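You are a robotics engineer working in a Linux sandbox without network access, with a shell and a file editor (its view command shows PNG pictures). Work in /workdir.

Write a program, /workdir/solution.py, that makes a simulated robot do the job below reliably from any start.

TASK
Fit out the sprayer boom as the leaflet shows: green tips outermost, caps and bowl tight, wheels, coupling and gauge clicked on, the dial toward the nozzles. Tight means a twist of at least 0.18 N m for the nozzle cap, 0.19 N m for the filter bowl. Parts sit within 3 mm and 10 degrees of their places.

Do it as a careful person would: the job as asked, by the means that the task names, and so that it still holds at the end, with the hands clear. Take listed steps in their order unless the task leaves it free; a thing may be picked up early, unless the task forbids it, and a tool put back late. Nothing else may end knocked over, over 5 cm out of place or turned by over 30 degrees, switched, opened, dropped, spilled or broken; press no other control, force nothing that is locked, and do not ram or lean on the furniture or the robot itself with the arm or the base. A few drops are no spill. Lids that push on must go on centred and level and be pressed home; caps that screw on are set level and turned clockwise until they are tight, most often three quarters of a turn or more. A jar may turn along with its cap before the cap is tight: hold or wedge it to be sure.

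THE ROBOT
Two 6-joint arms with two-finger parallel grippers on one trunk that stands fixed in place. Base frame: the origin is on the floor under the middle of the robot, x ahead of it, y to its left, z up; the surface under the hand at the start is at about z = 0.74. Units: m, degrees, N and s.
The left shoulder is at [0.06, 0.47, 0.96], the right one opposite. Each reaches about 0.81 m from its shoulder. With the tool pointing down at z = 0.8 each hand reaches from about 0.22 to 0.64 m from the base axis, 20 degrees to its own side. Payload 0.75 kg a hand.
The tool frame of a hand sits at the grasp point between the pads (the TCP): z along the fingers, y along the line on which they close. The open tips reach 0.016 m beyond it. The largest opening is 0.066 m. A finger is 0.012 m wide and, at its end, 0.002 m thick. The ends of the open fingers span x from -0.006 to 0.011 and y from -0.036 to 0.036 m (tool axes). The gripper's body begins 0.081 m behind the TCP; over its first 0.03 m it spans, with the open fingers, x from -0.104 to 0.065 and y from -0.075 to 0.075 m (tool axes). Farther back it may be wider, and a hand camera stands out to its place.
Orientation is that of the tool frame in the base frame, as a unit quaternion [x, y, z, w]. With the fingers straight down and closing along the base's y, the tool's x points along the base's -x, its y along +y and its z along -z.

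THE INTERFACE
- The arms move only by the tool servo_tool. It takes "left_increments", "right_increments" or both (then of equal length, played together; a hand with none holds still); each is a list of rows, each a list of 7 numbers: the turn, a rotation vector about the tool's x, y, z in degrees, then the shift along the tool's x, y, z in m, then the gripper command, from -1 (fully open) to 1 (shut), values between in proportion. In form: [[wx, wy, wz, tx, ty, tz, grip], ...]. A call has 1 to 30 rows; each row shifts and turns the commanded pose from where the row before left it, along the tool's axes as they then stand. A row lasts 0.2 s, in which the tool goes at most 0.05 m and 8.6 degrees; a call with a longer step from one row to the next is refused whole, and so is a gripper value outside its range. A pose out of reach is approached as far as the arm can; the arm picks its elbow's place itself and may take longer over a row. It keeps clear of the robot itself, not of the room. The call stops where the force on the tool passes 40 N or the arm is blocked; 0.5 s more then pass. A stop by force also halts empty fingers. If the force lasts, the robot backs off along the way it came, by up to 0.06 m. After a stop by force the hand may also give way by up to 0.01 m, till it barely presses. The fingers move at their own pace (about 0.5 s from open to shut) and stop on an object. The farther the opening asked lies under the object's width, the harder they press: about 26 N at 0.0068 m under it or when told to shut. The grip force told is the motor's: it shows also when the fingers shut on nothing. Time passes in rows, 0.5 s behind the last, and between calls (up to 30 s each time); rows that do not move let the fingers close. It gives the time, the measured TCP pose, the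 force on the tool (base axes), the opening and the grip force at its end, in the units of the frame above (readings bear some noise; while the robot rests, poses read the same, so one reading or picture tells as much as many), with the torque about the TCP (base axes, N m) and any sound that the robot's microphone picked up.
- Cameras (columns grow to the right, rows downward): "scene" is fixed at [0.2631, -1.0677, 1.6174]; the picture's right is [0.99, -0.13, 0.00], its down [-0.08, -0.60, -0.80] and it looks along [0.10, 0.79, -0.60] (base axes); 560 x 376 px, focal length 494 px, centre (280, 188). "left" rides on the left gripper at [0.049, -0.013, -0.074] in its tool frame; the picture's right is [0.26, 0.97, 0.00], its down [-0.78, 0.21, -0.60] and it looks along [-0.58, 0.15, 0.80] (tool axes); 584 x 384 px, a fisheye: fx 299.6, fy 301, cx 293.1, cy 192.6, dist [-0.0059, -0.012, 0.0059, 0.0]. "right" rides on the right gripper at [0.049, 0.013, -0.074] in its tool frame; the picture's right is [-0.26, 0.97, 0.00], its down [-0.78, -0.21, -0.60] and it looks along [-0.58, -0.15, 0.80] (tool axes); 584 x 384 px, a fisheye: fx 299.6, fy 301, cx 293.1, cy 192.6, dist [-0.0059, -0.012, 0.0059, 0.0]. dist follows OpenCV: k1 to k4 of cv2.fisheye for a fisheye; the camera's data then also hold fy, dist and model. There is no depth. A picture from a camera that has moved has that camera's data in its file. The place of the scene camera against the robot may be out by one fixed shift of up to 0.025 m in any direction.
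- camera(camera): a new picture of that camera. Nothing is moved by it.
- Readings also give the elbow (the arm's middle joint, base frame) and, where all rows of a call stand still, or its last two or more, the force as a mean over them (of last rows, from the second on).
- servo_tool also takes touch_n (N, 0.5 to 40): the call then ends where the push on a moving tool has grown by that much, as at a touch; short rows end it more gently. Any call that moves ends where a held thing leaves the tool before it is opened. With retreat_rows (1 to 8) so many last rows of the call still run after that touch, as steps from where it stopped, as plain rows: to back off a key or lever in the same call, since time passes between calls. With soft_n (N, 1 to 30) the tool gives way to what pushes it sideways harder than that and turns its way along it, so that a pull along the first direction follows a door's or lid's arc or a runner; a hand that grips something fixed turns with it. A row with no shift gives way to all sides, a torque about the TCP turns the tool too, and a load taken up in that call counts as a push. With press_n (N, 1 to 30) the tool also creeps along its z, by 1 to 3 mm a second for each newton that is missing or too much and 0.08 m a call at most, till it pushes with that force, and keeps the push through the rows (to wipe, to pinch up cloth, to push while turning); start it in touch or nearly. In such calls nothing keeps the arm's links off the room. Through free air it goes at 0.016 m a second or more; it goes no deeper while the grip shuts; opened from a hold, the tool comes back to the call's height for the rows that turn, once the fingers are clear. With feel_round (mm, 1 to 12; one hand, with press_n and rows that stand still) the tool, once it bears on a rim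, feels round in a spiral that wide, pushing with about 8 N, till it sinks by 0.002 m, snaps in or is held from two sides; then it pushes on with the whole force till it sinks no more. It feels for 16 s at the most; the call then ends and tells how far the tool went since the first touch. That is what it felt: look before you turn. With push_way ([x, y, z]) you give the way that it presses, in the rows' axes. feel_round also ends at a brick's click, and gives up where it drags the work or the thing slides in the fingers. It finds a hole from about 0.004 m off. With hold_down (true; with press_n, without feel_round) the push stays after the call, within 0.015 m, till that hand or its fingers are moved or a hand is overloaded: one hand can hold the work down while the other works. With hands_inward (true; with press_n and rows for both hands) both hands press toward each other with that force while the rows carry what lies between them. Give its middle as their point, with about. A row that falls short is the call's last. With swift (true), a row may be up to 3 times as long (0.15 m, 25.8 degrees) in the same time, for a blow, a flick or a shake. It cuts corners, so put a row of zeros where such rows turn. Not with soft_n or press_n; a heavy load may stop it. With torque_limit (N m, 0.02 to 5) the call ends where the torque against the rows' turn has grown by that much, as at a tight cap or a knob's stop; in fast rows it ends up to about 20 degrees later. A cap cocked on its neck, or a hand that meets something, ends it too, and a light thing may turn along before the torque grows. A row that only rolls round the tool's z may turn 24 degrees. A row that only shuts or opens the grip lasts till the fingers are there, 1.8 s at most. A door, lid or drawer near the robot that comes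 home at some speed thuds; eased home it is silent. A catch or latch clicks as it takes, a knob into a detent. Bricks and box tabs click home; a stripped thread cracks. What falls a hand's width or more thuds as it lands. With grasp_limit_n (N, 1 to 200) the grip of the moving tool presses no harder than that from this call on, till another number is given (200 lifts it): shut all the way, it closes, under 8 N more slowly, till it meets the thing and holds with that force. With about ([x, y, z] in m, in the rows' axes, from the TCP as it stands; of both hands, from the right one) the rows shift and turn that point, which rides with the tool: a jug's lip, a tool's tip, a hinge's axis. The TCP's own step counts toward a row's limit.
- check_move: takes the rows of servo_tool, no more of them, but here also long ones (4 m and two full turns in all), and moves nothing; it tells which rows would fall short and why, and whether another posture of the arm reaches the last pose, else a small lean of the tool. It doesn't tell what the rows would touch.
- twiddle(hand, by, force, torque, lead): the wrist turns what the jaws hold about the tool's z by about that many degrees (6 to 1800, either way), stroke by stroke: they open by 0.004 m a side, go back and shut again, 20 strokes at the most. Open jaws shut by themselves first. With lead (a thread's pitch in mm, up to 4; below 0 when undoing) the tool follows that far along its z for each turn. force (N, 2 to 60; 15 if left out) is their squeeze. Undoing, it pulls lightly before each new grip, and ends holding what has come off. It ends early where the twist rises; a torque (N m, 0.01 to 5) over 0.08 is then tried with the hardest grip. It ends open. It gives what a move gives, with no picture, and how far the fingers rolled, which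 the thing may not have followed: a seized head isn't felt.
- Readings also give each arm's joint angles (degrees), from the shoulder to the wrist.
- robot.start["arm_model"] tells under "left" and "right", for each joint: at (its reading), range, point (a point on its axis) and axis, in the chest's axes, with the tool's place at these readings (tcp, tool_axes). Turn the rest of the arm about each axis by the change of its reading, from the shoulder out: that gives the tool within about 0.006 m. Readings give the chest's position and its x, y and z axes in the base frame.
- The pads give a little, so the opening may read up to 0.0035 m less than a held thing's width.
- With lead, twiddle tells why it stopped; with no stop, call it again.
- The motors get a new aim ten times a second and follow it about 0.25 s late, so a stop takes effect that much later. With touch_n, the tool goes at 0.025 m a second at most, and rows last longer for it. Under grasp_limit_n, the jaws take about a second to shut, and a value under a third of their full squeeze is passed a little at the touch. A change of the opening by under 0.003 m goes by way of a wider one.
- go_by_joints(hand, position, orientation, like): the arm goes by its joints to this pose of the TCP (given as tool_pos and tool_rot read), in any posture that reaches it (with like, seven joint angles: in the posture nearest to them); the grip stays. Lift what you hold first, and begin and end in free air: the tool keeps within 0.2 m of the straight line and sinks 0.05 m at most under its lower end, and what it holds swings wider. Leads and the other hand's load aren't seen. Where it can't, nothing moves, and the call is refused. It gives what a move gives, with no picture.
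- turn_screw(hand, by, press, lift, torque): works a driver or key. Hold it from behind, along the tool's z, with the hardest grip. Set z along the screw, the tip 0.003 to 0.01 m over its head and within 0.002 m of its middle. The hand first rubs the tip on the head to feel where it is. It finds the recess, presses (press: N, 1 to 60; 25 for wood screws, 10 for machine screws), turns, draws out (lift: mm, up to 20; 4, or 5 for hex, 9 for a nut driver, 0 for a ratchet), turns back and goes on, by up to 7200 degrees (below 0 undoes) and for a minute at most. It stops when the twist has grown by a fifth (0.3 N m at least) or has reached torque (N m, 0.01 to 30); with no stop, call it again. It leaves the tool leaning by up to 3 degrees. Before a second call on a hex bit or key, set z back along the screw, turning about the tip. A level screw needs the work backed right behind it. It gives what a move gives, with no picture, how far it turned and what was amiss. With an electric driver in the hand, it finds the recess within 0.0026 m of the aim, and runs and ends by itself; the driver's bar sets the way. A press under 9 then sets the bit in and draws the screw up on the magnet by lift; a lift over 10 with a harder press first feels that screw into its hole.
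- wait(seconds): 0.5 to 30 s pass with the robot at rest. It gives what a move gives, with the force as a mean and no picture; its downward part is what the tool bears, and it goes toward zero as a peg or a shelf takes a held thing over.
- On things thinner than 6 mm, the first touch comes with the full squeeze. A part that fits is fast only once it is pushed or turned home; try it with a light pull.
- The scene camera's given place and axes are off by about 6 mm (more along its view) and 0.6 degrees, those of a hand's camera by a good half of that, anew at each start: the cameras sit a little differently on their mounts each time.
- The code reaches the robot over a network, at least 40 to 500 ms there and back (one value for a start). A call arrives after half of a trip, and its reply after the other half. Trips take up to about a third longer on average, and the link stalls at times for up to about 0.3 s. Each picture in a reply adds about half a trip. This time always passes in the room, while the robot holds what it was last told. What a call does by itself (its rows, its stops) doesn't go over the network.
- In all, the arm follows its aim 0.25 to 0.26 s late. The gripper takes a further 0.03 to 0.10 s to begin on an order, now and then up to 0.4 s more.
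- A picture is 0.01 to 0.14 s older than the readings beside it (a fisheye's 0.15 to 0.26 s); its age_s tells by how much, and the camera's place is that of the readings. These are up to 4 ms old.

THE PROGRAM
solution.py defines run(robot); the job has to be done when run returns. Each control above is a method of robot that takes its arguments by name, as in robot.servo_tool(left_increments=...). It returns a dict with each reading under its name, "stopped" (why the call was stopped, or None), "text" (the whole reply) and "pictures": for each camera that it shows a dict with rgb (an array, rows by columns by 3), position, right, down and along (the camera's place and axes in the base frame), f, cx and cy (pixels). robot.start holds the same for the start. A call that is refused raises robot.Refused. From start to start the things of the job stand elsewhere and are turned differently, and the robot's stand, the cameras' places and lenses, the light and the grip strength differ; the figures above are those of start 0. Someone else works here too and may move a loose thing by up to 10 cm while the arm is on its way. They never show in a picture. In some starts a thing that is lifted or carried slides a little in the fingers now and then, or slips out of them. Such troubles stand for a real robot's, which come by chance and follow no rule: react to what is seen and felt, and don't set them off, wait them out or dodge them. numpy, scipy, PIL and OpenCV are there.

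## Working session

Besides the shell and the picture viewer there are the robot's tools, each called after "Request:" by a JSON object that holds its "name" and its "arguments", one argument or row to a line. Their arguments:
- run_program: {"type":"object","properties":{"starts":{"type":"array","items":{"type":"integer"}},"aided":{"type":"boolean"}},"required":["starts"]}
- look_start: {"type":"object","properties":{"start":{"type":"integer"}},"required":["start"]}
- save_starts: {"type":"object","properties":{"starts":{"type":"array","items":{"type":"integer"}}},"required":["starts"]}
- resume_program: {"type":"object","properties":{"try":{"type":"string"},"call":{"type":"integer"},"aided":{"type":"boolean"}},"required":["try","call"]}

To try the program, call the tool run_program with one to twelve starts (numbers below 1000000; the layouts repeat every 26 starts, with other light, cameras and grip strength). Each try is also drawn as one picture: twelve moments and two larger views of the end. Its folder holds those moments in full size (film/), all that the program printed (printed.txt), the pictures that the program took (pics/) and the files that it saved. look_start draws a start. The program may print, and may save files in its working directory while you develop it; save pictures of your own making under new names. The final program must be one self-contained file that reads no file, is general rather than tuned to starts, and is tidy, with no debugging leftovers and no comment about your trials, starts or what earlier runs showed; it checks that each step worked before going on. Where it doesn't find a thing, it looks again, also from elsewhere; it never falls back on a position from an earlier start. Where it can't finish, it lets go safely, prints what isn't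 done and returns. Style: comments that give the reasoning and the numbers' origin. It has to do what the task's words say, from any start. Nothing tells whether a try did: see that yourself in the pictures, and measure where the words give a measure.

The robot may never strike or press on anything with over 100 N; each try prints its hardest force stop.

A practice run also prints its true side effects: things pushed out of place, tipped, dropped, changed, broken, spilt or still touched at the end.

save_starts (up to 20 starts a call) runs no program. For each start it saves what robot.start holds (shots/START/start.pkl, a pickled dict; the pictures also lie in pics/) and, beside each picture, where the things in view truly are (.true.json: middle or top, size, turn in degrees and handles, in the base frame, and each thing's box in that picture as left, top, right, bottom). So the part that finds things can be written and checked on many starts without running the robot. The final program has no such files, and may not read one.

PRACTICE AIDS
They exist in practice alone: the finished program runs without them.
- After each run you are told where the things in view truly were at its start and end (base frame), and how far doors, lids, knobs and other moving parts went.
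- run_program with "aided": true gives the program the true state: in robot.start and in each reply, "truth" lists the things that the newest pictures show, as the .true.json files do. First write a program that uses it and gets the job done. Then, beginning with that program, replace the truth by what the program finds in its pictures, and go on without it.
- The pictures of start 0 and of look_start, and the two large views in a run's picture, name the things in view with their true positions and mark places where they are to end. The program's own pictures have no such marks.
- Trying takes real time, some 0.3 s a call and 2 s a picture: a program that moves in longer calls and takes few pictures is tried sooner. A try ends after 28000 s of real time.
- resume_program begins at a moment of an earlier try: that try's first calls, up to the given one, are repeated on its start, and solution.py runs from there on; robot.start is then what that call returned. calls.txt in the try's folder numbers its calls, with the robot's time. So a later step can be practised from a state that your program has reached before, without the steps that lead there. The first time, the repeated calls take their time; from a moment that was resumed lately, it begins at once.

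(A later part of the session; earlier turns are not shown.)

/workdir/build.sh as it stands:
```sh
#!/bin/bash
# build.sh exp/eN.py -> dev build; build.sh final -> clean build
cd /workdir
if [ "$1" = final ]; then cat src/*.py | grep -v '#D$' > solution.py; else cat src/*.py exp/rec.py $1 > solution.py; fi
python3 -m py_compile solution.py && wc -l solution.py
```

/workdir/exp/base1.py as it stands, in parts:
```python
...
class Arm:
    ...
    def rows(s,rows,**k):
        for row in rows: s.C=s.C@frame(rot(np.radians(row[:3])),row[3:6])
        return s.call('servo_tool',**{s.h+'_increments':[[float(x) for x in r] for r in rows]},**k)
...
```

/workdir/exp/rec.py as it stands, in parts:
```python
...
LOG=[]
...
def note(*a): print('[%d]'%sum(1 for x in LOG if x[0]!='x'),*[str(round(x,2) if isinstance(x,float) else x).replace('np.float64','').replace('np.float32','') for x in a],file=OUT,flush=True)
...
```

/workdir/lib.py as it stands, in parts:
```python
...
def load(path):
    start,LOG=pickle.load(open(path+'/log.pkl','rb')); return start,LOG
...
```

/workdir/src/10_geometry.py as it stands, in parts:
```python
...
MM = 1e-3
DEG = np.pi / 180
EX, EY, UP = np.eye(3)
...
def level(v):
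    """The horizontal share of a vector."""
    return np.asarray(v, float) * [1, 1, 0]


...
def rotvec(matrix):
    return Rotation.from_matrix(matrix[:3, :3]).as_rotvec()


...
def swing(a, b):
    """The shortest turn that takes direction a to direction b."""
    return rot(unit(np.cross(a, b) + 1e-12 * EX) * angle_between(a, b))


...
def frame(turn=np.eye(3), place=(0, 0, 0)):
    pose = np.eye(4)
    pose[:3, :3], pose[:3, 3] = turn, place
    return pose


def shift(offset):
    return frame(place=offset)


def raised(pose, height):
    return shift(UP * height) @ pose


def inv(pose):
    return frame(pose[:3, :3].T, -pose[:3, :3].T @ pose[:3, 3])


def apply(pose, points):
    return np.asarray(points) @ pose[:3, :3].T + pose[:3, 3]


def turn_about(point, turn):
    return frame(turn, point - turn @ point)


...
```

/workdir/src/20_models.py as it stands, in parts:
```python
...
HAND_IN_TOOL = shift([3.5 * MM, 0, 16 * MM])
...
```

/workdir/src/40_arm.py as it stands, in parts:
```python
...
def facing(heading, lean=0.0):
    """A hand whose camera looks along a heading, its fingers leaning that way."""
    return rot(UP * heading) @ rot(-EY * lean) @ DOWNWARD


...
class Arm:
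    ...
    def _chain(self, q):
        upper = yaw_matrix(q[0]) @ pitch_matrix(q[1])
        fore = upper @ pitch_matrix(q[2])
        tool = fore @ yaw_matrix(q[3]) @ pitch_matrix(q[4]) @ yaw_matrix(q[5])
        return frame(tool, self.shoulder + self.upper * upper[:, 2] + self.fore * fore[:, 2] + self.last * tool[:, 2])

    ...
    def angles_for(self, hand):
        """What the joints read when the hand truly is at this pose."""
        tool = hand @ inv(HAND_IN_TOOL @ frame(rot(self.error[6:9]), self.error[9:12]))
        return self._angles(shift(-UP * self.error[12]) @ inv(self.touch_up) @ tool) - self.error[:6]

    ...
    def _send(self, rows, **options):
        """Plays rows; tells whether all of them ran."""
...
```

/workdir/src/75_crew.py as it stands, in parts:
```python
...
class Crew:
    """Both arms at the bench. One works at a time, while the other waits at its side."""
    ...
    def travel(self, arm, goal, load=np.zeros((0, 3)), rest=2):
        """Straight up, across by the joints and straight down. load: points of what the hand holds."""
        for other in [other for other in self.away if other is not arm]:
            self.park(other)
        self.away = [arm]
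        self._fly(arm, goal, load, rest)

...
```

```bash
cd /workdir && cat src/80_job.py exp/e4.py exp/rec.py; cat runs/008_start8/note.txt | cut -c1-200 | head -120
```

```text
# ---------------------------------------------------------------- handling a part

class Hold:
    """A part in a hand."""

    def __init__(self, crew, arm, thing, grasp):
        self.crew, self.arm, self.thing, self.kind, self.grasp = crew, arm, thing, thing.kind, grasp
        self.in_hand = inv(arm.hand) @ thing.pose

    @property
    def pose(self):
        return self.arm.hand @ self.in_hand

    def hand_for(self, pose):
        return pose @ inv(self.in_hand)

    def look(self, boom=False):
        """Measures how the part sits between the fingers; at the boom, also where the hand is."""
        arm, bench = self.arm, self.crew.bench
        view = arm.look()
        bench.balance(view, arm.fingers(view))
        if boom:
            view = self.crew.boom.touch_up(arm, view, [(self.kind.shape, self.pose)], bench.fixtures()[1:])
        hand = arm.hand
        # The pads centre the part and square it up; it can only slide between them, pivot in the pinch and roll.
        pinch, axis = apply(self.in_hand, UP * self.kind.pinch), self.in_hand[:3, 2]
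        squared = shift(-EY * pinch[1]) @ turn_about(pinch, swing(axis, axis * [1, 0, 1])) @ self.in_hand
        to_pinch = np.kron(np.eye(2), hand[:3, :3].T)
        to_pinch[3:, :3] = np.cross(np.eye(3), pinch - apply(squared, self.kind.shape.centre)).T @ hand[:3, :3].T
        to_pinch[:3, :3] = np.array([np.cross(EY, squared[:3, 2]), EY, squared[:3, 2]]) @ hand[:3, :3].T
        belief = to_pinch.T @ spread(2 * DEG, 4 * DEG, 6 * DEG, 1.5 * MM, 0.5 * MM, 1.5 * MM) @ to_pinch
        fit = Fit([(view, [arm.fingers(view), *bench.fixtures()])], self.kind.shape, hand @ squared, belief, (12, 6, 3))
        new = inv(hand) @ fit.pose
        note('    held', round(fit.share, 2), 'w', arm.width / MM, 'pinch', apply(new, UP * self.kind.pinch) / MM, 'dfoot', (new - self.in_hand)[:3, 3] / MM, 'drot', rotvec(new @ inv(self.in_hand)) / DEG, 'on boom', (inv(bench.boom.pose) @ fit.pose)[:3, 3] / MM, fit.pose[:2, 2] / DEG)  #D
        LOG.append(('x', view.pose, [(self.kind.name, fit.pose)], hand, arm.width))  #D
        self.in_hand = new
        return fit


class Job(Crew):

    def hover(self, arm, hand, load=np.zeros((0, 3))):
        relief = Relief(self.bench.fixtures() + self.bench.loose())
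        points = apply(hand, np.r_[hand_skin(arm.opening), hand_skin(0), load])
        self.travel(arm, raised(hand, relief.rise(points) + 15 * MM), load)

    def inspect(self, arm, thing):
        glance = self.glance(arm)
        fits = self.bench.identify(glance, glance.view.project(thing.centre), [thing.kind], True, thing)
        note('    inspect', [(round(f.merit * 1e6), round(f.share, 2), round(f.likeness, 2), round(np.arccos(f.pose[2, 2]) / DEG)) for f in fits])  #D
        if not fits:
            self.bench.things.remove(thing)
            self.bench.notice(glance)
            raise Trouble(f"the {thing.kind.name} is no longer where it was")
        note('    moved', (fits[0].pose - thing.pose)[:3, 3] / MM)  #D
        thing.pose = fits[0].pose
        LOG.append(('x', glance.view.pose, [(thing.kind.name, thing.pose)], arm.hand, arm.width))  #D

    def pick(self, thing, seat):
        move, direct = Planner(self.arms, self.bench, thing, seat).best()
        arm = move.arm
        note('  pick', thing.kind.name, thing.centre, arm.side, 'direct' if direct else 'relay', round(move.cost, 1), 'pitch', move.grasp.pitch / DEG)  #D
        arm.opening = FULL_OPENING
        self.hover(arm, thing.pose @ move.grasp.pose)
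        before = thing.pose
        self.inspect(arm, thing)
        spin = rotvec(inv(before) @ thing.pose)[2]
        thing.pose = thing.pose @ frame(yaw_matrix(wrap(spin, thing.kind.period or 1e-6) - spin))
        hand = thing.pose @ move.grasp.pose
        arm.opening = move.grasp.opening
        above = raised(hand, thing.kind.height - thing.kind.pinch + 12 * MM)
        arm.go(above, 5 * MM)
        arm.settle(above, np.zeros(3), 0.7 * MM)
        arm.go(raised(arm.hand, hand[2, 3] - arm.hand[2, 3]), 4 * MM)
        arm.settle(hand, np.zeros(3), 0.6 * MM)
        hold = Hold(self, arm, thing, move.grasp)
        arm.set_opening(0, grasp_limit_n=30)
        note('    shut', arm.width / MM, arm.reply[arm.side + '_grip_force'], 'pinch', apply(hold.in_hand, UP * thing.kind.pinch) / MM)  #D
        self.bench.things.remove(thing)
        arm.go(raised(arm.hand, 25 * MM), 6 * MM, rest=1)
        hold.look()
        return hold, move.end, direct

    def set_down(self, hold, pose):
        arm = hold.arm
        self.travel(arm, raised(hold.hand_for(pose), 15 * MM), apply(hold.in_hand, hold.kind.shape.points))
        hold.look()
        arm.go(raised(hold.hand_for(pose), 4 * MM), 4 * MM)
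        arm.go(raised(arm.hand, pose[2, 3] - hold.pose[2, 3] - 1 * MM), 2 * MM)
        note('    down', (hold.pose - pose)[:3, 3] / MM, hold.pose[:2, 2] / DEG)  #D
        arm.set_opening(hold.grasp.opening)
        arm.go(raised(arm.hand, 30 * MM), 6 * MM)
        hold.thing.pose = pose
        self.bench.things.append(hold.thing)

    def align(self, hold, pose):
        arm = hold.arm
        arm.go(hold.hand_for(pose), 4 * MM)
        arm.settle(hold.hand_for(pose), hold.in_hand[:3, 3])
def main(robot):
    job=Job(robot); job.survey(); note('surveyed',time.process_time(),job.boom.pose[:2,3])
    for i in (1,5,9,12,13,14,16,17):
      seat=SEATS[i]; note('SEAT',seat.name)
      for attempt in range(2):
        try:
            if not job.stock(seat.kind): job.search(np.ones(len(job.spots)),lambda:job.stock(seat.kind),[seat.kind],6)
            th=min(job.stock(seat.kind),key=lambda t:Planner(job.arms,job.bench,t,seat).direct.cost)
            for k in range(3):
                hold,end,direct=job.pick(th,seat); arm=hold.arm
                if direct: break
                job.set_down(hold,end)
        except Trouble as e: note('TROUBLE',e); continue
        def state(tag): note('    '+tag,'foot',(hold.pose-end)[:3,3]/MM,'goal',(arm.goal@hold.in_hand-end)[:3,3]/MM,'F',arm.reply[arm.side+'_contact_force'],'Tz',np.dot(arm.reply[arm.side+'_wrist_torque'],arm.tool[:3,2]),arm.reply[arm.side+'_wrist_torque'][2],'lag',(arm.wanted-arm.angles)[5]/DEG,'w',arm.width/MM)
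        job.travel(arm,raised(hold.hand_for(end),seat.depth+12*MM),apply(hold.in_hand,th.kind.shape.points)); hold.look(True)
        for off in ((0,0),(0,0),(1,0),(-1,0),(0,1),(0,-1)):
            tgt=shift(np.r_[off,0]*.9*MM)@raised(end,seat.depth+3.5*MM)
            arm.go(hold.hand_for(tgt),4*MM,rest=1); hold.look(True)
            arm.settle(hold.hand_for(tgt),hold.in_hand[:3,3]); state('over')
            top=arm.hand; h=(hold.pose-end)[2,3]; ok=True
            for z in ([seat.depth-3*MM,seat.depth-7*MM]+([16*MM] if seat.depth>.03 else [])):
                arm.go(raised(top,z-h),2*MM if z>seat.depth-8*MM else 5*MM,free=False); state('in')
                ok=(hold.pose-end)[2,3]<seat.depth-3.3*MM
                if z<seat.depth-5*MM and not ok: break
            if ok: break
            hold.look(True); arm.go(raised(top,8*MM),3*MM)
        for z in (5,0,-5)+((-10,-15,-20,-25) if seat.joint==CLICKED else ()):
            if z*MM<(arm.goal@hold.in_hand-end)[2,3] and not (th.kind is STRAINER and z<0):
                arm.go(raised(top,z*MM-h),2*MM,free=False); state('down')
                if 'click' in arm.reply['text']: break
        arm._send([np.zeros(6)]); hold.look(True); here=hold.pose
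        if seat.joint==CLICKED:
            g=arm.hand; arm.go(raised(g,7*MM),3*MM,free=False); state('pull'); arm.go(g,3*MM,free=False)
        if seat.joint==SCREWED:
            c=end[:3,3]; base=arm.goal; tight=False
            for stroke in range(10):
                for a in ((20,) if stroke==0 else (20,20,20)):
                    g=arm.goal; g=raised(g,arm.hand[2,3]-4*MM-g[2,3])
                    arm.follow([turn_about(c,yaw_matrix(-x*DEG))@g for x in np.arange(5,a+1,5)],free=False,grasp_limit_n=12); state('turn')
                hold.look(True); here=hold.pose
                if abs((arm.wanted-arm.angles)[5])>1*DEG:
                    if tight: break
                    tight=True
                g=arm.hand; arm.go(g,free=False); arm.set_opening(hold.grasp.opening+(12*MM if th.kind is CAP else 0))
                arm.follow([turn_about(c,yaw_matrix(x*DEG))@raised(g,2*MM) for x in np.arange(0,61,7.5)]); g=turn_about(c,yaw_matrix(60*DEG))@g; arm.go(g); arm.settle(g,np.zeros(3),.6*MM)
                hold.in_hand=inv(arm.hand)@here; arm.set_opening(0,grasp_limit_n=12); state('regrip')
        arm.go(arm.hand,free=False); arm.set_opening(hold.grasp.opening+8*MM); arm.go(raised(arm.hand,25*MM),6*MM); arm.set_opening(1,rest=1)
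        g=job.glance(arm); v=job.boom.touch_up(arm,g.view,[],job.bench.fixtures()[1:]+[(th.kind.shape,end)])
        f=Fit([(v,[arm.fingers(v),*job.bench.fixtures()])],th.kind.shape,frame(here[:3,:3],end[:3,3]),spread(*[3*DEG]*3,.5*MM,.5*MM,4*MM),(12,6,3))
        note('    RESULT',f.share,(f.pose-end)[:3,3]/MM,rotvec(f.pose@inv(end))/DEG); LOG.append(('x',v.pose,[(th.kind.name,f.pose)],arm.hand,arm.width))
        th.pose=f.pose; job.bench.fitted.append(th); break
    job.park(arm)
import pickle, time, traceback
LOG=[]
np.set_printoptions(suppress=True,linewidth=220,precision=2)
OUT=open('note.txt','w')
def note(*a): print('[%d]'%sum(1 for x in LOG if x[0]!='x'),*[str(round(x,2) if isinstance(x,float) else x).replace('np.float64','').replace('np.float32','') for x in a],file=OUT,flush=True)
class Rec:
    def __init__(s,robot): s._r=robot; s.start=robot.start; s.Refused=robot.Refused
    def __getattr__(s,n):
        def f(**k):
            r=getattr(s._r,n)(**k); c=dict(r)
            c['pictures']={c_:dict(p,rgb=cv2.imencode('.jpg',np.asarray(p['rgb']),[1,97,cv2.IMWRITE_JPEG_SAMPLING_FACTOR,cv2.IMWRITE_JPEG_SAMPLING_FACTOR_444])[1]) for c_,p in r.get('pictures',{}).items()}
            LOG.append((n,k,c))
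            ex=[l for l in r['text'].split('\n') if not l.startswith(('left_','right_','chest','time_s','taken','stops so far','left joints allow','right joints allow'))]
            if ex: note('   !',' | '.join(ex)[:330])
            return r
        return f
def run(robot):
    t=time.time()
    try: main(Rec(robot))
    except Exception: note(traceback.format_exc()); print(traceback.format_exc()[-500:])
    finally:
        note('real',round(time.time()-t),'cpu',round(time.process_time())); pickle.dump((robot.start,LOG),open('log.pkl','wb'))
[17] cal left 8 8 [ 0.    0.39 -1.   -0.5   0.76 -2.88 -0.21  0.2  -0.66] [-0.31 -0.49  0.05 -1.38] [ 39.83 -12.45 -81.88]
[34] cal right 8 8 [-0.14  0.18 -0.67 -0.07  0.51  0.42  0.01 -0.25  0.1 ] [ 0.07  0.15  0.25 -1.14] [ 47.49  11.02 -89.79]
[36]   search right [ 0.56 -0.36] 0.36 [2, 1, 4, 2, 1, 2, 1, 1, 2, 1, 1]
[39]   search left [0.47 0.36] 0.28 [2, 1, 4, 2, 2, 3, 1, 1, 2, 1, 1]
[41]   search left [0.47 0.36] 0.24 [2, 1, 4, 2, 2, 3, 1, 1, 2, 1, 1]
[43]   search left [0.56 0.36] 0.21 [2, 1, 4, 2, 2, 3, 1, 1, 2, 1, 1]
[47]   search right [ 0.47 -0.6 ] 0.17 [2, 1, 4, 2, 2, 3, 1, 1, 2, 1, 1]
[49]   search right [ 0.56 -0.6 ] 0.15 [2, 1, 4, 2, 2, 3, 1, 1, 2, 1, 1]
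[51]   search right [ 0.47 -0.48] 0.14 [2, 1, 4, 2, 2, 3, 1, 1, 2, 1, 1]
[54]   search left [0.37 0.48] 0.12 [2, 1, 4, 2, 2, 3, 1, 1, 2, 1, 1]
[56]   search left [0.47 0.48] 0.11 [2, 1, 4, 2, 2, 3, 1, 1, 2, 1, 1]
[59]   search left [0.47 0.48] 0.11 [2, 1, 4, 2, 2, 3, 1, 1, 2, 1, 1]
[62]   search left [0.56 0.48] 0.1 [2, 1, 4, 2, 2, 3, 1, 1, 2, 1, 1]
[65]   search right [ 0.37 -0.48] 0.09 [2, 1, 4, 2, 2, 3, 1, 1, 2, 1, 1]
[67]   search right [ 0.47 -0.36] 0.09 [2, 1, 4, 2, 2, 3, 1, 1, 2, 1, 1]
[69]   search right [ 0.56 -0.24] 0.08 [2, 1, 4, 2, 2, 3, 1, 1, 2, 1, 1]
[69] surveyed 57.32 [0.47 0.02]
[69] SEAT strainer at 50 mm along the boom
[69]   pick strainer [0.36 0.25 0.75] left direct 0.6 pitch 0.0
[72]     inspect [(113, (0.45), (0.73), 0)]
[72]     moved [ 0.34  0.2  -0.04]
[73]       settle [ 0.01 -0.12 -0.32] [ 0.14 -0.29 -0.34]
[74]       settle [0.44 0.37 0.92] [ 0.13 -0.28 -0.24]
[75]     shut 19.6 33.1 pinch [-0.38  0.39 -5.42]
[77]     held 0.38 w 19.6 pinch [-0.98  0.03 -4.13] dfoot [-1.06 -0.85  1.28] drot [ 1.03 -0.96 -0.31] on boom [-111.54  228.6    22.76] [-0.86  1.3 ]
[79]     boom 0.62 277 [-0.39 -1.08 -0.06] [ 0.28 -0.1   0.11]
[79]     held 0.38 w 19.6 pinch [-1.21  0.33 -4.8 ] dfoot [ 0.84 -0.54 -0.69] drot [ 1.76  2.29 -1.03] on boom [-39.39  48.25  83.07] [-0.39  2.07]
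[81]     boom 0.6 260 [ 0.3  -0.05  0.09] [-0.08 -0.03  0.03]
[81]     held 0.39 w 19.6 pinch [-1.14  0.37 -4.98] dfoot [-0.02  0.28 -0.17] drot [-0.51 -0.2   0.06] on boom [-35.76  51.38  76.08] [ 0.1  -0.76]
[81]       settle [-1.24 -1.38  0.82] [-0.76 -0.1   0.17]
[82]       settle [0.83 1.19 0.68] [-0.04 -0.71  0.1 ]
[83]       settle [-0.48 -1.34  1.5 ] [-0.66 -0.52  0.21]
[84]       settle [0.97 1.32 1.78] [-0.14 -0.76  0.26]
[85]       settle [-0.89  0.15  1.7 ] [-0.35 -0.36  0.36]
[86]     over foot [-1.83  1.82 28.32] goal [-1.83  1.82 28.32] F [-0.2, 1.2, -0.8] Tz 0.05 -0.05 lag 0.0 w 19.6
[87]     in foot [-0.69  0.43 24.31] goal [-1.83  1.82 23.3 ] F [-2.3, 4.0, 2.6] Tz -0.0 0.0 lag -0.04 w 19.6
[88]     in foot [ 0.54  0.34 19.3 ] goal [-1.83  1.82 19.3 ] F [-1.3, 1.8, 1.2] Tz 0.03 -0.03 lag -0.02 w 19.6
[89]     down foot [0.52 0.38 5.67] goal [-1.83  1.82  5.  ] F [-0.6, 1.8, 2.8] Tz -0.01 0.01 lag -0.06 w 19.6
[90]     down foot [0.83 0.45 5.37] goal [-1.83  1.82 -0.  ] F [-1.2, 1.8, 9.6] Tz 0.06 -0.06 lag -0.04 w 19.6
[92]     boom 0.6 223 [-0.    0.24  0.18] [ 0.02  0.17 -0.08]
[92]     held 0.48 w 19.6 pinch [-0.67 -0.14 -4.55] dfoot [-2.27  0.07  0.35] drot [-1.21 -5.76  0.1 ] on boom [-36.03  52.06  52.1 ] [-0.95 -6.09]
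[97]     boom 0.61 381 [ 0.09  0.22 -0.25] [-0.02 -0.02 -0.04]
[97]     RESULT 0.45 [-0.17 -0.95  2.94] [ 0.96  1.3  -0.47]
[97] SEAT red tip at 50 mm along the boom
[97]   pick red tip [0.48 0.49 0.75] left direct 0.6 pitch 0.0
[99]     inspect [(158, (0.65), (0.81), 180), (136, (0.52), (0.87), 119), (109, (0.43), (0.91), 0), (92, (0.38), (0.9), 27), (92, (0.37), (0.9), 36), (90, (0.36), (0.84), 113)]
[99]     moved [-2.45  0.39 22.22]
[100]    ! left hand out of reach, approached as far as the arm can: row 6 (row 6: the arm can't take that pose from this posture; short by 0.011 m and 3.0 degrees)
[101]    ! left hand out of reach, approached as far as the arm can: row 1 (row 1: the arm can't take that pose from this posture; short by 0.008 m and 3.0 degrees)
[101]       settle [ -5.11   6.33 -10.33] [  -8.95 -148.57    2.45]
[102]    ! left hand out of reach, approached as far as the arm can: row 1 (row 1: the arm can't take that pose from this posture; short by 0.01 m and 4.0 degrees)
[103]    ! left hand out of reach, approached as far as the arm can: row 4 (row 4: joint 6 at its end (1 is at the shoulder); short by 0.011 m and 5.0 degrees)
[103]       settle [-24.88   1.84  10.11] [  -7.7  -134.34    2.17]
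[104]    ! left hand out of reach, approached as far as the arm can: row 1 (row 1: joint 6 at its end (1 is at the shoulder); short by 0.005 m and 3.0 degrees)
[105]    ! left hand out of reach, approached as far as the arm can: row 1 (row 1: joint 6 at its end (1 is at the shoulder); short by 0.008 m and 3.0 degrees)
[105]       settle [-23.37  -1.79  16.26] [  -6.81 -130.77    3.91]
[106]    ! left hand out of reach, approached as far as the arm can: row 1 (row 1: joint 6 at its end (1 is at the shoulder); short by 0.005 m and 3.0 degrees)
[107]    ! left hand out of reach, approached as far as the arm can: row 1 (row 1: joint 6 at its end (1 is at the shoulder); short by 0.008 m and 3.0 degrees)
[107]       settle [-23.75  -4.16  21.29] [  -5.83 -126.74    5.9 ]
[108]    ! left hand out of reach, approached as far as the arm can: row 1 (row 1: joint 6 at its end (1 is at the shoulder); short by 0.006 m and 3.0 degrees)
[108]       settle [-27.72  -8.13  18.15] [  -5.15 -123.77    6.61]
[109]    ! left hand out of reach, approached as far as the arm can: row 1 (row 1: joint 6 at its end (1 is at the shoulder); short by 0.007 m and 4.0 degrees)
[110]       settle [-26.75 -10.37  -0.9 ] [  -5.45 -122.42    7.3 ]
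[111]    ! left hand out of reach, approached as far as the arm can: row 1 (row 1: joint 6 at its end (1 is at the shoulder); short by 0.009 m and 5.0 degrees)
[112]    ! left hand out of reach, approached as far as the arm can: row 1 (row 1: joint 6 at its end (1 is at the shoulder); short by 0.006 m and 3.0 degrees)
[112]       settle [-27.94 -10.4    3.28] [  -4.35 -120.62    8.12]
[113]    ! left hand out of reach, approached as far as the arm can: row 1 (row 1: joint 6 at its end (1 is at the shoulder); short by 0.007 m and 4.0 degrees)
[114]    ! left hand out of reach, approached as far as the arm can: row 1 (row 1: joint 6 at its end (1 is at the shoulder); short by 0.01 m and 3.0 degrees) | stopped in row 2 (left hand): the force
[114]       settle [-32.03 -14.13  -0.14] [  -2.35 -116.54    9.61]
[115]    ! left hand out of reach, approached as far as the arm can: row 1 (row 1: joint 6 at its end (1 is at the shoulder); short by 0.006 m and 3.0 degrees)
[116]    ! left hand out of reach, approached as far as the arm can: row 1 (row 1: joint 6 at its end (1 is at the shoulder); short by 0.007 m and 3.0 degrees) | stopped in row 2 (left hand): the forc
[116]       settle [-33.21 -14.61  -9.  ] [  -1.1  -112.01   10.8 ]
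[117]    ! left hand out of reach, approached as far as the arm can: row 1 (row 1: joint 6 at its end (1 is at the shoulder); short by 0.004 m and 3.0 degrees)
[118]    ! left hand out of reach, approached as far as the arm can: row 2 (row 2: joint 6 at its end (1 is at the shoulder); short by 0.019 m and 6.0 degrees) | stopped in row 2 (left hand): the forc
[118]       settle [-35.31 -17.38 -18.44] [   0.75 -106.91   11.96]
[119]    ! left hand out of reach, approached as far as the arm can: row 1 (row 1: joint 6 at its end (1 is at the shoulder); short by 0.004 m and 2.0 degrees)
[120]    ! stopped in row 1 (left hand): the force on the tool passed its limit at 46 N (the readings are from after the stop); the commanded pose is now the measured one
[121]     shut 0.0 25.7 pinch [ 43.39 -18.01 -27.17]
[123]     held 0.09 w 0.0 pinch [ 45.21  -0.   -27.29] dfoot [ 1.64 20.57 -0.23] drot [ 0.87 -0.37 -9.51] on boom [  5.07 487.16  41.12] [-0.98 -9.3 ]
[125]    ! stopped in row 30 (left hand): the force on the tool passed its limit at 56 N (the readings are from after the stop); the commanded pose is now the measured one
[125] Traceback (most recent call last):
  File "solution.py", line 1513, in run
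    try: main(Rec(robot))
         ~~~~^^^^^^^^^^^^
  File "solution.py", line 1531, in main
    job.travel(arm,raised(hold.hand_for(end),seat.depth+12*MM),apply(hold.in_hand,th.kind.shape.points)); hold.look(True)
    ~~~~~~~~~~^^^^^^^^^^^^^^^^^^^^^^^^^^^^^^^^^^^^^^^^^^^^^^^^^^^^^^^^^^^^^^^^^^^^^^^^^^^^^^^^^^^^^^^^^^
  File "solution.py", line 1284, in travel
    self._fly(arm, goal, load, rest)
    ~~~~~~~~~^^^^^^^^^^^^^^^^^^^^^^^
  File "solution.py", line 1305, in _fly
    raise Trouble(f"the {arm.side} arm was stopped on its way")
<run_path>.Trouble: the left arm was stopped on its way

[125] real 226 cpu 63
```

```bash
cd /workdir && export OMP_NUM_THREADS=1 && cat b14.py && python3 b14.py 2>&1 | head -70
```

```text
from lib import *
start,LOG=load('runs/008_start25'); a=Arm(Fake(start),'left'); prev=start; n=0
for e in LOG:
    if e[0]=='x': continue
    n+=1
    if e[0]!='servo_tool': continue
    if 'left_increments' in e[1] and len(e[1]['left_increments'])<=4 and n>36 and n<110:
        T0=a._tool_in(prev); T=T0
        for row in e[1]['left_increments']: T=T@frame(rot(np.multiply(row[:3],DEG)),row[3:6])
        T1=a._tool_in(e[2]); J=lambda r:np.array(r['left_joint angles'])[[0,1,3,4,5,6]]
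        print(n,len(e[1]['left_increments']),'aim',(a._angles(T)-a._angles(T0))/DEG,'got',J(e[2])-J(prev),'dp',(T-T0)[:3,3]/MM,(T1-T0)[:3,3]/MM,round(e[2]['time_s']-prev['time_s'],1))
    prev=e[2]
61 2 aim [ 0.68  0.59  0.64 -0.73 -1.76  0.75] got [-0.1  1.4 -0.2  0.9 -0.9 -0.9] dp [ 3.82  3.68 -8.32] [ -1.1  -1.1 -12.6] 2.7
62 1 aim [ 0.06 -2.5   0.72  0.53 -0.89 -0.61] got [-0.2 -1.2  0.9 -0.1 -1.2 -0.1] dp [ 6.7  -1.14 21.73] [4.1 0.4 8.3] 1.3
63 1 aim [-0.67  2.24 -1.02  0.03  0.67 -0.24] got [ 0.   0.4 -0.2 -0.4  0.2  0.5] dp [ -6.93  -3.85 -17.51] [-0.1  1.3 -3.1] 1.2
64 1 aim [ 0.01 -0.   -0.   -1.14  0.34  0.83] got [ 0.1  0.2 -0.4  0.6  0.6 -0.1] dp [-2.54 -2.45  0.42] [-1.8 -2.3  0. ] 1.2
65 1 aim [-0.   -0.   -0.    0.66  0.14 -0.64] got [ 0.1  0.   0.   0.   0.1 -0.1] dp [ 0.47  1.97 -0.32] [-0.6 -0.2 -0.2] 1.4
66 1 aim [-0.   -0.   -0.    0.35  0.01 -0.15] got [ 0.   0.1 -0.2 -0.2  0.3  0.1] dp [ 0.43  0.9  -0.13] [0.3 0.3 0.3] 1.1
67 4 aim [-0.    1.35  1.08 -0.61 -1.84  0.94] got [ 0.   1.2  0.9  0.4 -2.1 -0.5] dp [ -3.75   0.67 -18.29] [ -1.7   0.5 -15.5] 2.0
68 1 aim [-0.01  0.    0.    0.73 -0.37 -0.66] got [ 0.   0.3  0.  -0.4 -0.4  0. ] dp [ 2.07  1.34 -0.2 ] [ 1.2  0.9 -3.3] 1.2
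69 1 aim [ 0.06 -2.21  0.02 -0.57  0.49  0.63] got [ 0.  -0.6  0.   0.3  0.6 -0.3] dp [ 3.81 -3.68 22.34] [-0.6 -1.3  6.2] 1.4
70 1 aim [-0.01 -0.    0.    0.78 -0.43 -0.69] got [ 0.  -0.2  0.3 -0.6 -0.6  0.5] dp [ 2.35  1.37 -0.17] [1.6 1.3 0.2] 1.2
71 1 aim [ 0.    0.   -0.   -0.75  0.34  0.68] got [ 0.  -0.2  0.3  0.5 -0.1 -0.4] dp [-2.02 -1.43  0.2 ] [-1.5 -0.8  0.5] 1.2
72 1 aim [-0.    0.    0.    0.59 -0.44 -0.61] got [ 0.  -0.1  0.2 -0.6 -0.2  0. ] dp [ 2.11  0.88 -0.1 ] [1.  0.9 0. ] 1.2
73 1 aim [0. 0. 0. 0. 0. 0.] got [ 0.  -0.1 -0.1  0.  -0.4  0.6] dp [0. 0. 0.] [ 1.3 -0.4  0.7] 1.4
78 4 aim [ 0.88  0.65  1.09 -0.79 -2.13  0.65] got [-0.3  0.4  1.8  0.9 -2.6 -0.4] dp [ 3.99  4.11 -9.39] [ -1.2   1.9 -10.3] 2.9
80 1 aim [ 0.06 -1.43  0.11 -0.04 -0.73  0.17] got [ 0.   0.   0.  -0.2 -0.5  0.1] dp [ 3.29 -2.67 12.02] [ 1.6 -0.5  0.4] 2.2
81 1 aim [ 0.    0.    0.   -0.13 -0.16  0.09] got [-0.1  0.   0.   0.5 -0.2 -0.1] dp [ 0.17 -0.58  0.13] [ 0.4 -0.7  0.5] 1.1
82 1 aim [-0.6   2.11 -2.13  0.85  2.07  0.2 ] got [ 0.   0.7 -1.3 -0.7  1.6 -0.3] dp [-1.08 -3.77 -8.29] [ 2.4  0.1 -0.5] 1.3
83 1 aim [ 0.01 -0.03 -0.   -1.02  0.31  0.36] got [ 0.   0.  -0.1  0.7  0.6 -0.3] dp [-2.42 -1.09  0.22] [-2.5 -0.2 -0.5] 1.2
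84 1 aim [-0.    0.01  0.01  0.6  -0.46 -0.64] got [ 0.   0.1 -0.4 -0.3  0.2  0.1] dp [2.07 0.05 0.07] [ 1.5 -0.7  1.4] 1.3
85 4 aim [ 0.02  0.75  1.26 -0.58 -1.19  0.76] got [ 0.   0.5  0.9  0.3 -1.6 -0.4] dp [ -4.19   2.97 -11.81] [-1.   0.5 -7.1] 1.8
86 2 aim [ 0.01  0.4   0.22 -0.07 -0.61  0.11] got [ 0.   0.1  0.5  0.1 -1.1 -0.1] dp [ 0.02  0.08 -3.97] [-0.1 -0.9 -3.1] 1.4
88 3 aim [ 0.02  0.54  0.21 -0.11 -0.74  0.15] got [ 0.1  0.3  0.3  0.1 -0.7 -0.2] dp [ 0.04  0.07 -4.96] [-0.1  0.1 -3.5] 1.6
89 1 aim [0. 0. 0. 0. 0. 0.] got [0. 0. 0. 0. 0. 0.] dp [0. 0. 0.] [ 0.   0.  -0.2] 1.2
91 1 aim [-0.22 -2.    0.68  0.01 -0.73 -0.31] got [ 0.  -0.3  0.5 -0.1 -0.8  0.2] dp [ 0.41 -2.79 13.87] [-0.3  0.   0.5] 2.1
92 1 aim [0. 0. 0. 0. 0. 0.] got [ 0.  -0.1  0.2  0.1  0.   0. ] dp [0. 0. 0.] [-0.8  0.6 -0.2] 1.4
94 2 aim [0. 0. 0. 0. 0. 0.] got [ 0.  -0.1 -0.1 -0.1 -0.2  0.3] dp [0. 0. 0.] [ 0.7 -1.   1.5] 1.6
```

View /workdir/runs/008_start8/film.png

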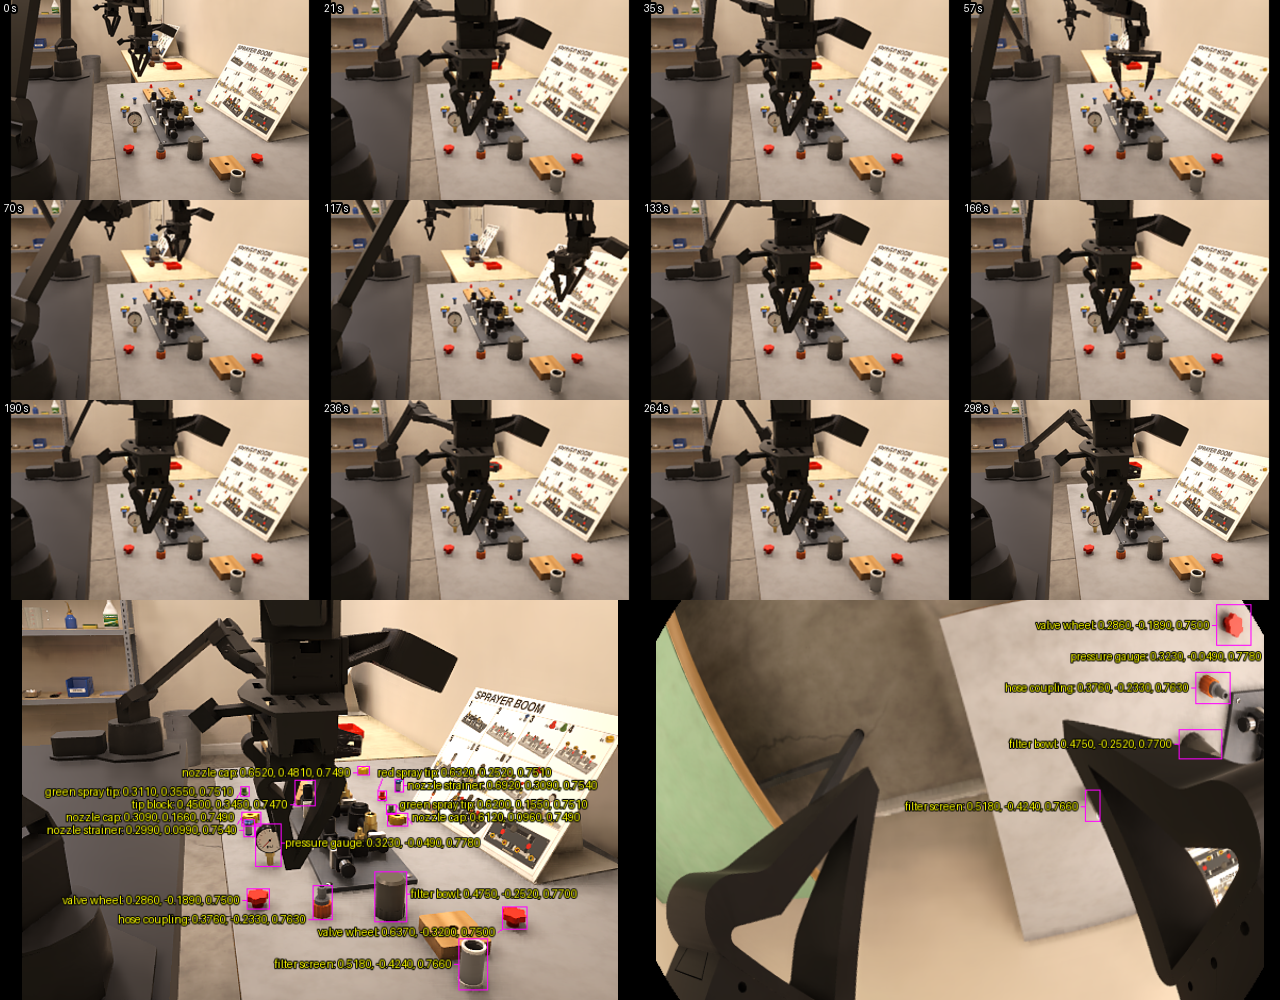

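```bash
cd /workdir && cat > exp/e5.py <<'EOF'
def main(robot):
    job=Crew(robot); arm=job.arms[0]
    job.travel(arm,frame(facing(-0.6),(0.43,0.12,0.90)))
    def call(rows,grip=-1,**o):
        r=robot.servo_tool(left_increments=[[*map(float,x),grip] for x in rows],**o); return r
    Z=[0]*6
    def series(name,rows,n=12,**o):
        P=[]
        for i in range(n):
            r=call(rows(i),**o); P.append(np.r_[np.array(r['left_tool_pos'])/MM,np.array(r['left_joint angles'])[[0,1,3,4,5,6]]])
        P=np.array(P); LOG.append(('x',name,P)); note(name); note(P-P[0]*np.r_[0,0,0,1,1,1,1,1,1])
    series('tiny',lambda i:[[0,0,0,1e-5,0,0]])
    series('0.1mm',lambda i:[[0,0,0,1e-4*(-1)**i,0,0]])
    series('0.3mm',lambda i:[[0,0,0,3e-4*(-1)**i,0,0]])
    series('1mm there+back',lambda i:[[0,0,0,1e-3,0,0],[0,0,0,-1e-3,0,0]],16)
    series('1mm there+back+rest',lambda i:[[0,0,0,1e-3,0,0],[0,0,0,-1e-3,0,0],Z,Z,Z,Z],16)
    series('up+down',lambda i:[[0,0,0,0,0,-.015]]*2+[[0,0,0,0,0,.005]]*6,12)
    series('up+down+rest',lambda i:[[0,0,0,0,0,-.015]]*2+[[0,0,0,0,0,.005]]*6+[Z]*3,12)
    series('creep',lambda i:[[0,0,0,0,2e-4,0]],20)
EOF
./build.sh exp/e5.py
```

```text
1535 solution.py
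```

Request:
{"name": "run_program", "arguments": {
  "starts": [8,2],
  "aided": true
}}

```text
start 8: the program ran to its end; ended at 157 s after 114 calls; force stops 0; side effects: none; picture: runs/009_start8/film.png
truly, at the start (base frame, m): nozzle strainer middle [0.692, 0.309, 0.754], turned -150.0 degrees; green spray tip middle [0.62, 0.155, 0.751], turned 157.0 degrees; nozzle strainer middle [0.489, 0.223, 0.754], turned 1.0 degrees; red spray tip middle [0.481, 0.489, 0.751], turned -100.0 degrees; nozzle strainer middle [0.299, 0.099, 0.754], turned -72.0 degrees; red spray tip middle [0.632, 0.252, 0.751], turned 177.0 degrees; nozzle strainer middle [0.36, 0.25, 0.754], turned -130.0 degrees; green spray tip middle [0.311, 0.355, 0.751], turned 107.0 degrees; filter screen middle [0.518, -0.424, 0.766], turned 114.0 degrees; nozzle cap middle [0.652, 0.481, 0.749], turned 90.0 degrees; nozzle cap middle [0.309, 0.166, 0.749], turned -163.0 degrees; nozzle cap middle [0.612, 0.096, 0.749], turned -32.0 degrees; nozzle cap middle [0.338, 0.034, 0.749], turned -68.0 degrees; filter bowl middle [0.475, -0.252, 0.77], turned 144.0 degrees; valve wheel middle [0.286, -0.189, 0.75], turned 70.0 degrees; valve wheel middle [0.637, -0.32, 0.75], turned -175.0 degrees
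truly, at the end (base frame, m): nozzle strainer middle [0.692, 0.309, 0.754], turned -150.0 degrees; green spray tip middle [0.62, 0.155, 0.751], turned 157.0 degrees; nozzle strainer middle [0.489, 0.223, 0.754], turned 1.0 degrees; nozzle strainer middle [0.299, 0.099, 0.754], turned -72.0 degrees; red spray tip middle [0.632, 0.252, 0.751], turned 177.0 degrees; nozzle strainer middle [0.36, 0.25, 0.754], turned -130.0 degrees; green spray tip middle [0.311, 0.355, 0.751], turned 107.0 degrees; filter screen middle [0.518, -0.424, 0.766], turned 114.0 degrees; nozzle cap middle [0.652, 0.481, 0.749], turned 90.0 degrees; nozzle cap middle [0.309, 0.166, 0.749], turned -163.0 degrees; nozzle cap middle [0.612, 0.096, 0.749], turned -32.0 degrees; nozzle cap middle [0.338, 0.034, 0.749], turned -68.0 degrees; filter bowl middle [0.475, -0.252, 0.77], turned 144.0 degrees; valve wheel middle [0.286, -0.189, 0.75], turned 70.0 degrees; valve wheel middle [0.637, -0.32, 0.75], turned -175.0 degrees; pressure gauge middle [0.323, -0.049, 0.778], turned -6.0 degrees

start 2: the program ran to its end; ended at 166 s after 114 calls; force stops 0; side effects: none; picture: runs/009_start2/film.png
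truly, at the start (base frame, m): nozzle strainer middle [0.314, 0.146, 0.754], turned -139.0 degrees; green spray tip middle [0.402, 0.034, 0.761], turned -51.0 degrees; nozzle strainer middle [0.414, 0.536, 0.754], turned -22.0 degrees; red spray tip middle [0.281, 0.421, 0.751], turned 166.0 degrees; nozzle strainer middle [0.729, 0.316, 0.754], turned -96.0 degrees; red spray tip middle [0.369, 0.47, 0.751], turned 87.0 degrees; nozzle strainer middle [0.657, 0.142, 0.754], turned -173.0 degrees; green spray tip middle [0.366, 0.276, 0.751], turned 64.0 degrees; filter screen middle [0.314, -0.033, 0.766], turned -17.0 degrees; nozzle cap middle [0.38, 0.337, 0.749], turned -142.0 degrees; nozzle cap middle [0.312, 0.059, 0.749], turned 60.0 degrees; nozzle cap middle [0.478, 0.488, 0.749], turned 27.0 degrees; nozzle cap middle [0.308, 0.292, 0.749], turned -8.0 degrees; filter bowl middle [0.354, -0.265, 0.77], turned 26.0 degrees; valve wheel middle [0.657, -0.068, 0.75], turned 2.0 degrees; valve wheel middle [0.479, -0.218, 0.75], turned -119.0 degrees
truly, at the end (base frame, m): nozzle strainer middle [0.314, 0.146, 0.754], turned -139.0 degrees; green spray tip middle [0.402, 0.034, 0.761], turned -51.0 degrees; nozzle strainer middle [0.414, 0.536, 0.754], turned -22.0 degrees; red spray tip middle [0.281, 0.421, 0.751], turned 166.0 degrees; nozzle strainer middle [0.729, 0.316, 0.754], turned -96.0 degrees; red spray tip middle [0.369, 0.47, 0.751], turned 87.0 degrees; nozzle strainer middle [0.657, 0.142, 0.754], turned -173.0 degrees; green spray tip middle [0.366, 0.276, 0.751], turned 64.0 degrees; filter screen middle [0.314, -0.033, 0.766], turned -17.0 degrees; nozzle cap middle [0.38, 0.337, 0.749], turned -142.0 degrees; nozzle cap middle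 [0.312, 0.059, 0.749], turned 60.0 degrees; nozzle cap middle [0.478, 0.488, 0.749], turned 27.0 degrees; nozzle cap middle [0.308, 0.292, 0.749], turned -8.0 degrees; filter bowl middle [0.354, -0.265, 0.77], turned 26.0 degrees; valve wheel middle [0.657, -0.068, 0.75], turned 2.0 degrees; valve wheel middle [0.479, -0.218, 0.75], turned -119.0 degrees
```

```bash
cd /workdir && export OMP_NUM_THREADS=1 && cat > b15.py <<'EOF'
from lib import *
np.set_printoptions(precision=1)
for s in (8,2):
    start,LOG=load(f'runs/009_start{s}')
    for e in LOG:
        if e[0]=='x':
            P=e[2]; print(s,e[1],'mean',P[:,:3].mean(0),'sd',np.round(P.std(0)*100).astype(int))
            if s==8 or e[1] in('creep',):
                for k in range(3): print('   ',P[:,k]-P[0,k])
EOF
python3 b15.py
```

```text
8 tiny mean [432.3 116.2 912. ] sd [25 11  5  5  4  7  0  0  0]
    [0.  0.1 0.2 0.3 0.3 0.4 0.5 0.5 0.6 0.7 0.8 0.8]
    [ 0.  -0.1 -0.1 -0.1 -0.2 -0.3 -0.3 -0.3 -0.3 -0.3 -0.3 -0.3]
    [0.  0.  0.  0.  0.1 0.1 0.1 0.1 0.1 0.  0.  0. ]
8 0.1mm mean [433.2 115.9 911.7] sd [21 13 20  0  4  0  0  7  0]
    [0.  0.1 0.3 0.4 0.4 0.4 0.5 0.5 0.5 0.7 0.7 0.7]
    [ 0.   0.  -0.3 -0.2 -0.2 -0.2 -0.1 -0.1 -0.1  0.1  0.1  0.1]
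    [ 0.   0.  -0.1 -0.1 -0.2 -0.3 -0.3 -0.4 -0.4 -0.5 -0.5 -0.6]
8 0.3mm mean [433.6 116.5 911. ] sd [ 6 22 32  4  0  5  0  0  0]
    [0.  0.1 0.1 0.1 0.1 0.1 0.1 0.2 0.2 0.2 0.2 0.2]
    [0.  0.  0.  0.1 0.2 0.2 0.3 0.4 0.5 0.5 0.6 0.6]
    [ 0.  -0.1 -0.1 -0.2 -0.3 -0.3 -0.4 -0.7 -0.7 -0.8 -0.9 -0.9]
8 1mm there+back mean [433.9 116.9 910.3] sd [21 11  9  0  5  5  0  8  0]
    [ 0.  -0.1  0.   0.1  0.3  0.   0.1  0.1  0.2  0.5  0.5  0.5  0.5  0.5  0.3  0.3]
    [ 0.   0.   0.   0.  -0.2  0.1  0.1  0.1  0.1 -0.1 -0.1 -0.1  0.   0.   0.2  0.2]
    [ 0.   0.   0.   0.   0.   0.   0.   0.   0.  -0.1 -0.2 -0.2 -0.2 -0.2 -0.1  0. ]
8 1mm there+back+rest mean [434.4 117.2 910. ] sd [15 21 19  0  3  4  0  4  5]
    [0.  0.3 0.3 0.4 0.4 0.4 0.4 0.4 0.4 0.4 0.3 0.3 0.3 0.2 0.  0. ]
    [ 0.  -0.2 -0.2 -0.1 -0.1 -0.1  0.   0.   0.   0.1  0.2  0.2  0.2  0.3  0.5  0.5]
    [ 0.   0.  -0.1 -0.1 -0.2 -0.2 -0.2 -0.3 -0.3 -0.3 -0.3 -0.4 -0.5 -0.6 -0.6 -0.5]
8 up+down mean [435.9 116.1 915. ] sd [30 15 55  0  3 11  0 11  0]
    [0.  0.3 0.5 0.4 0.4 0.9 1.1 0.8 0.3 0.5 0.7 0.9]
    [ 0.  -0.3 -0.3  0.   0.  -0.3 -0.4 -0.1  0.   0.1 -0.1 -0.1]
    [ 0.   0.9  1.5  0.8  0.8  1.4  0.6  0.5 -0.1  0.5  1.8  0.5]
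8 up+down+rest mean [436.1 116.2 914.6] sd [38 42 88  4  4 19  0 12  0]
    [ 0.   0.1 -0.2  0.4  0.9  0.6  0.4  0.4  0.   0.3  1.2  0.2]
    [ 0.   0.   0.2 -0.3 -0.8 -0.7 -0.6 -0.6  0.3 -0.2 -1.1  0. ]
    [ 0.  -0.1 -0.4  0.4  2.   0.4  0.9 -0.5 -1.3 -0.5  1.5 -0.1]
8 creep mean [435.7 116.9 912.5] sd [ 16  58 104   5   4  14   0   9   7]
    [ 0.   0.1  0.1 -0.2 -0.2 -0.1 -0.1 -0.1 -0.1 -0.1 -0.1 -0.1 -0.4 -0.3 -0.1 -0.2 -0.2 -0.4 -0.4  0.2]
    [ 0.  -0.1 -0.1 -0.3 -0.3 -0.3 -0.3 -0.2 -0.1  0.   0.   0.1  0.8  0.8  0.7  0.8  0.9  1.1  1.1  1.6]
    [ 0.  -0.2 -0.3 -0.7 -0.8 -0.9 -1.1 -1.2 -1.4 -1.5 -1.6 -1.7 -2.5 -2.6 -2.7 -2.9 -3.  -3.1 -3.1 -3. ]
2 tiny mean [434.7 120.  911.8] sd [ 7 44 16  5  5  6  0  0  0]
2 0.1mm mean [435.  118.4 911.7] sd [33 73 22  5  6  5  0 18  0]
2 0.3mm mean [434.9 117.4 911. ] sd [15  7 14  5  0  0  0  0  0]
2 1mm there+back mean [434.  117.4 909.4] sd [40 21 46  0  5 10  0 10  2]
2 1mm there+back+rest mean [433.7 116.8 909.5] sd [25 44 14  2  3  7  0  8  0]
2 up+down mean [434.7 115.3 912.3] sd [ 54  50 138   0   4  27   0  16   4]
2 up+down+rest mean [434.5 115.1 914.1] sd [ 51  43 176   5  11  26   0  17   0]
2 creep mean [434.3 115.8 912.1] sd [14 54 96  6  4 14  0 10  9]
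    [ 0.   0.  -0.1  0.1  0.1  0.  -0.2  0.   0.  -0.1 -0.1 -0.1 -0.2 -0.2 -0.2  0.1  0.2  0.2  0.2  0.2]
    [0.  0.1 0.1 0.1 0.2 0.2 0.4 0.3 0.6 0.7 0.8 0.9 0.5 0.6 0.7 1.3 1.4 1.5 1.6 1.7]
    [ 0.  -0.2 -0.3 -0.5 -0.6 -0.8 -0.8 -1.  -1.1 -1.2 -1.3 -1.5 -2.2 -2.4 -2.5 -2.5 -2.6 -2.7 -2.8 -2.9]
```

```bash
cd /workdir && cat > exp/e5.py <<'EOF'
def main(robot):
    job=Crew(robot); arm=job.arms[0]; rng=np.random.default_rng(1)
    H=frame(facing(-0.6),(0.43,0.12,0.86)); job.travel(arm,H)
    band=np.array([0.27, 1.5*.5, 0.4, 0.22, 0.13, 0.27])*DEG
    st={'c':arm.wanted.copy()}
    def play(qs):
        rows=[];aim=arm.aim
        for q in qs:
            end=arm._chain(q); d=inv(aim)@end; rows.append([*rotvec(d)/DEG,*d[:3,3]]); aim=end
        arm._send(rows)
    def move(dq,f,n=3,relax=True):
        c=st['c']; s=np.clip(dq/(.03*DEG),-1,1)*band*f
        qs=[c+s*.6,c+s]+[c+s+dq*np.sin(np.pi/2*i/n) for i in range(1,n+1)]
        qs+=[qs[-1],c+dq+s*.5,c+dq]
        st['c']=c+dq; play(qs)
    def dither(dq,n=3):
        c=st['c']; s=np.where(dq<0,-1,1)*band
        qs=[c+s*.6,c+s]+[c+s+dq*np.sin(np.pi/2*i/n) for i in range(1,n+1)]
        for a in (1.25,-1.15,1.05,-.95,.85,-.75,.6): qs+=[c+dq+s*a]*2
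        st['c']=c+dq; play(qs+[c+dq])
    def full(T): return arm.angles_for(T)-arm.angles
    def wrist(T):
        now=arm.hand; miss=(T-now)[:3,3]; w=apply(now@inv(HAND_IN_TOOL),-arm.last*UP); lever=now[:3,3]-w
        return full(turn_about(w,swing(lever,lever+level(miss)))@now)
    for name,fn,big in (('all1',lambda T:move(full(T),1),1),('all.7',lambda T:move(full(T),.7),.7),('wrist1',lambda T:move(wrist(T),1),1),('wrist.6',lambda T:move(wrist(T),.6),.85),('dither',lambda T:dither(full(T)),1)):
        for k in range(5):
            T=shift(np.r_[rng.uniform(-4,4,2),0]*MM)@H; out=[]
            move(full(raised(H,15*MM)),big,5); move(full(T),big,6); out.append((arm.hand-T)[:3,3])
            for i in range(3): fn(T); out.append((arm.hand-T)[:3,3])
            dq=full(raised(arm.hand,-4*MM)); q0=arm.angles; move(dq,big,4); out.append((arm.hand-T)[:3,3])
            note(name,*(np.array(out)/MM).round(1),(arm.angles-q0-dq)*np.sign(dq)/DEG)
EOF
./build.sh exp/e5.py
```

```text
1547 solution.py
```

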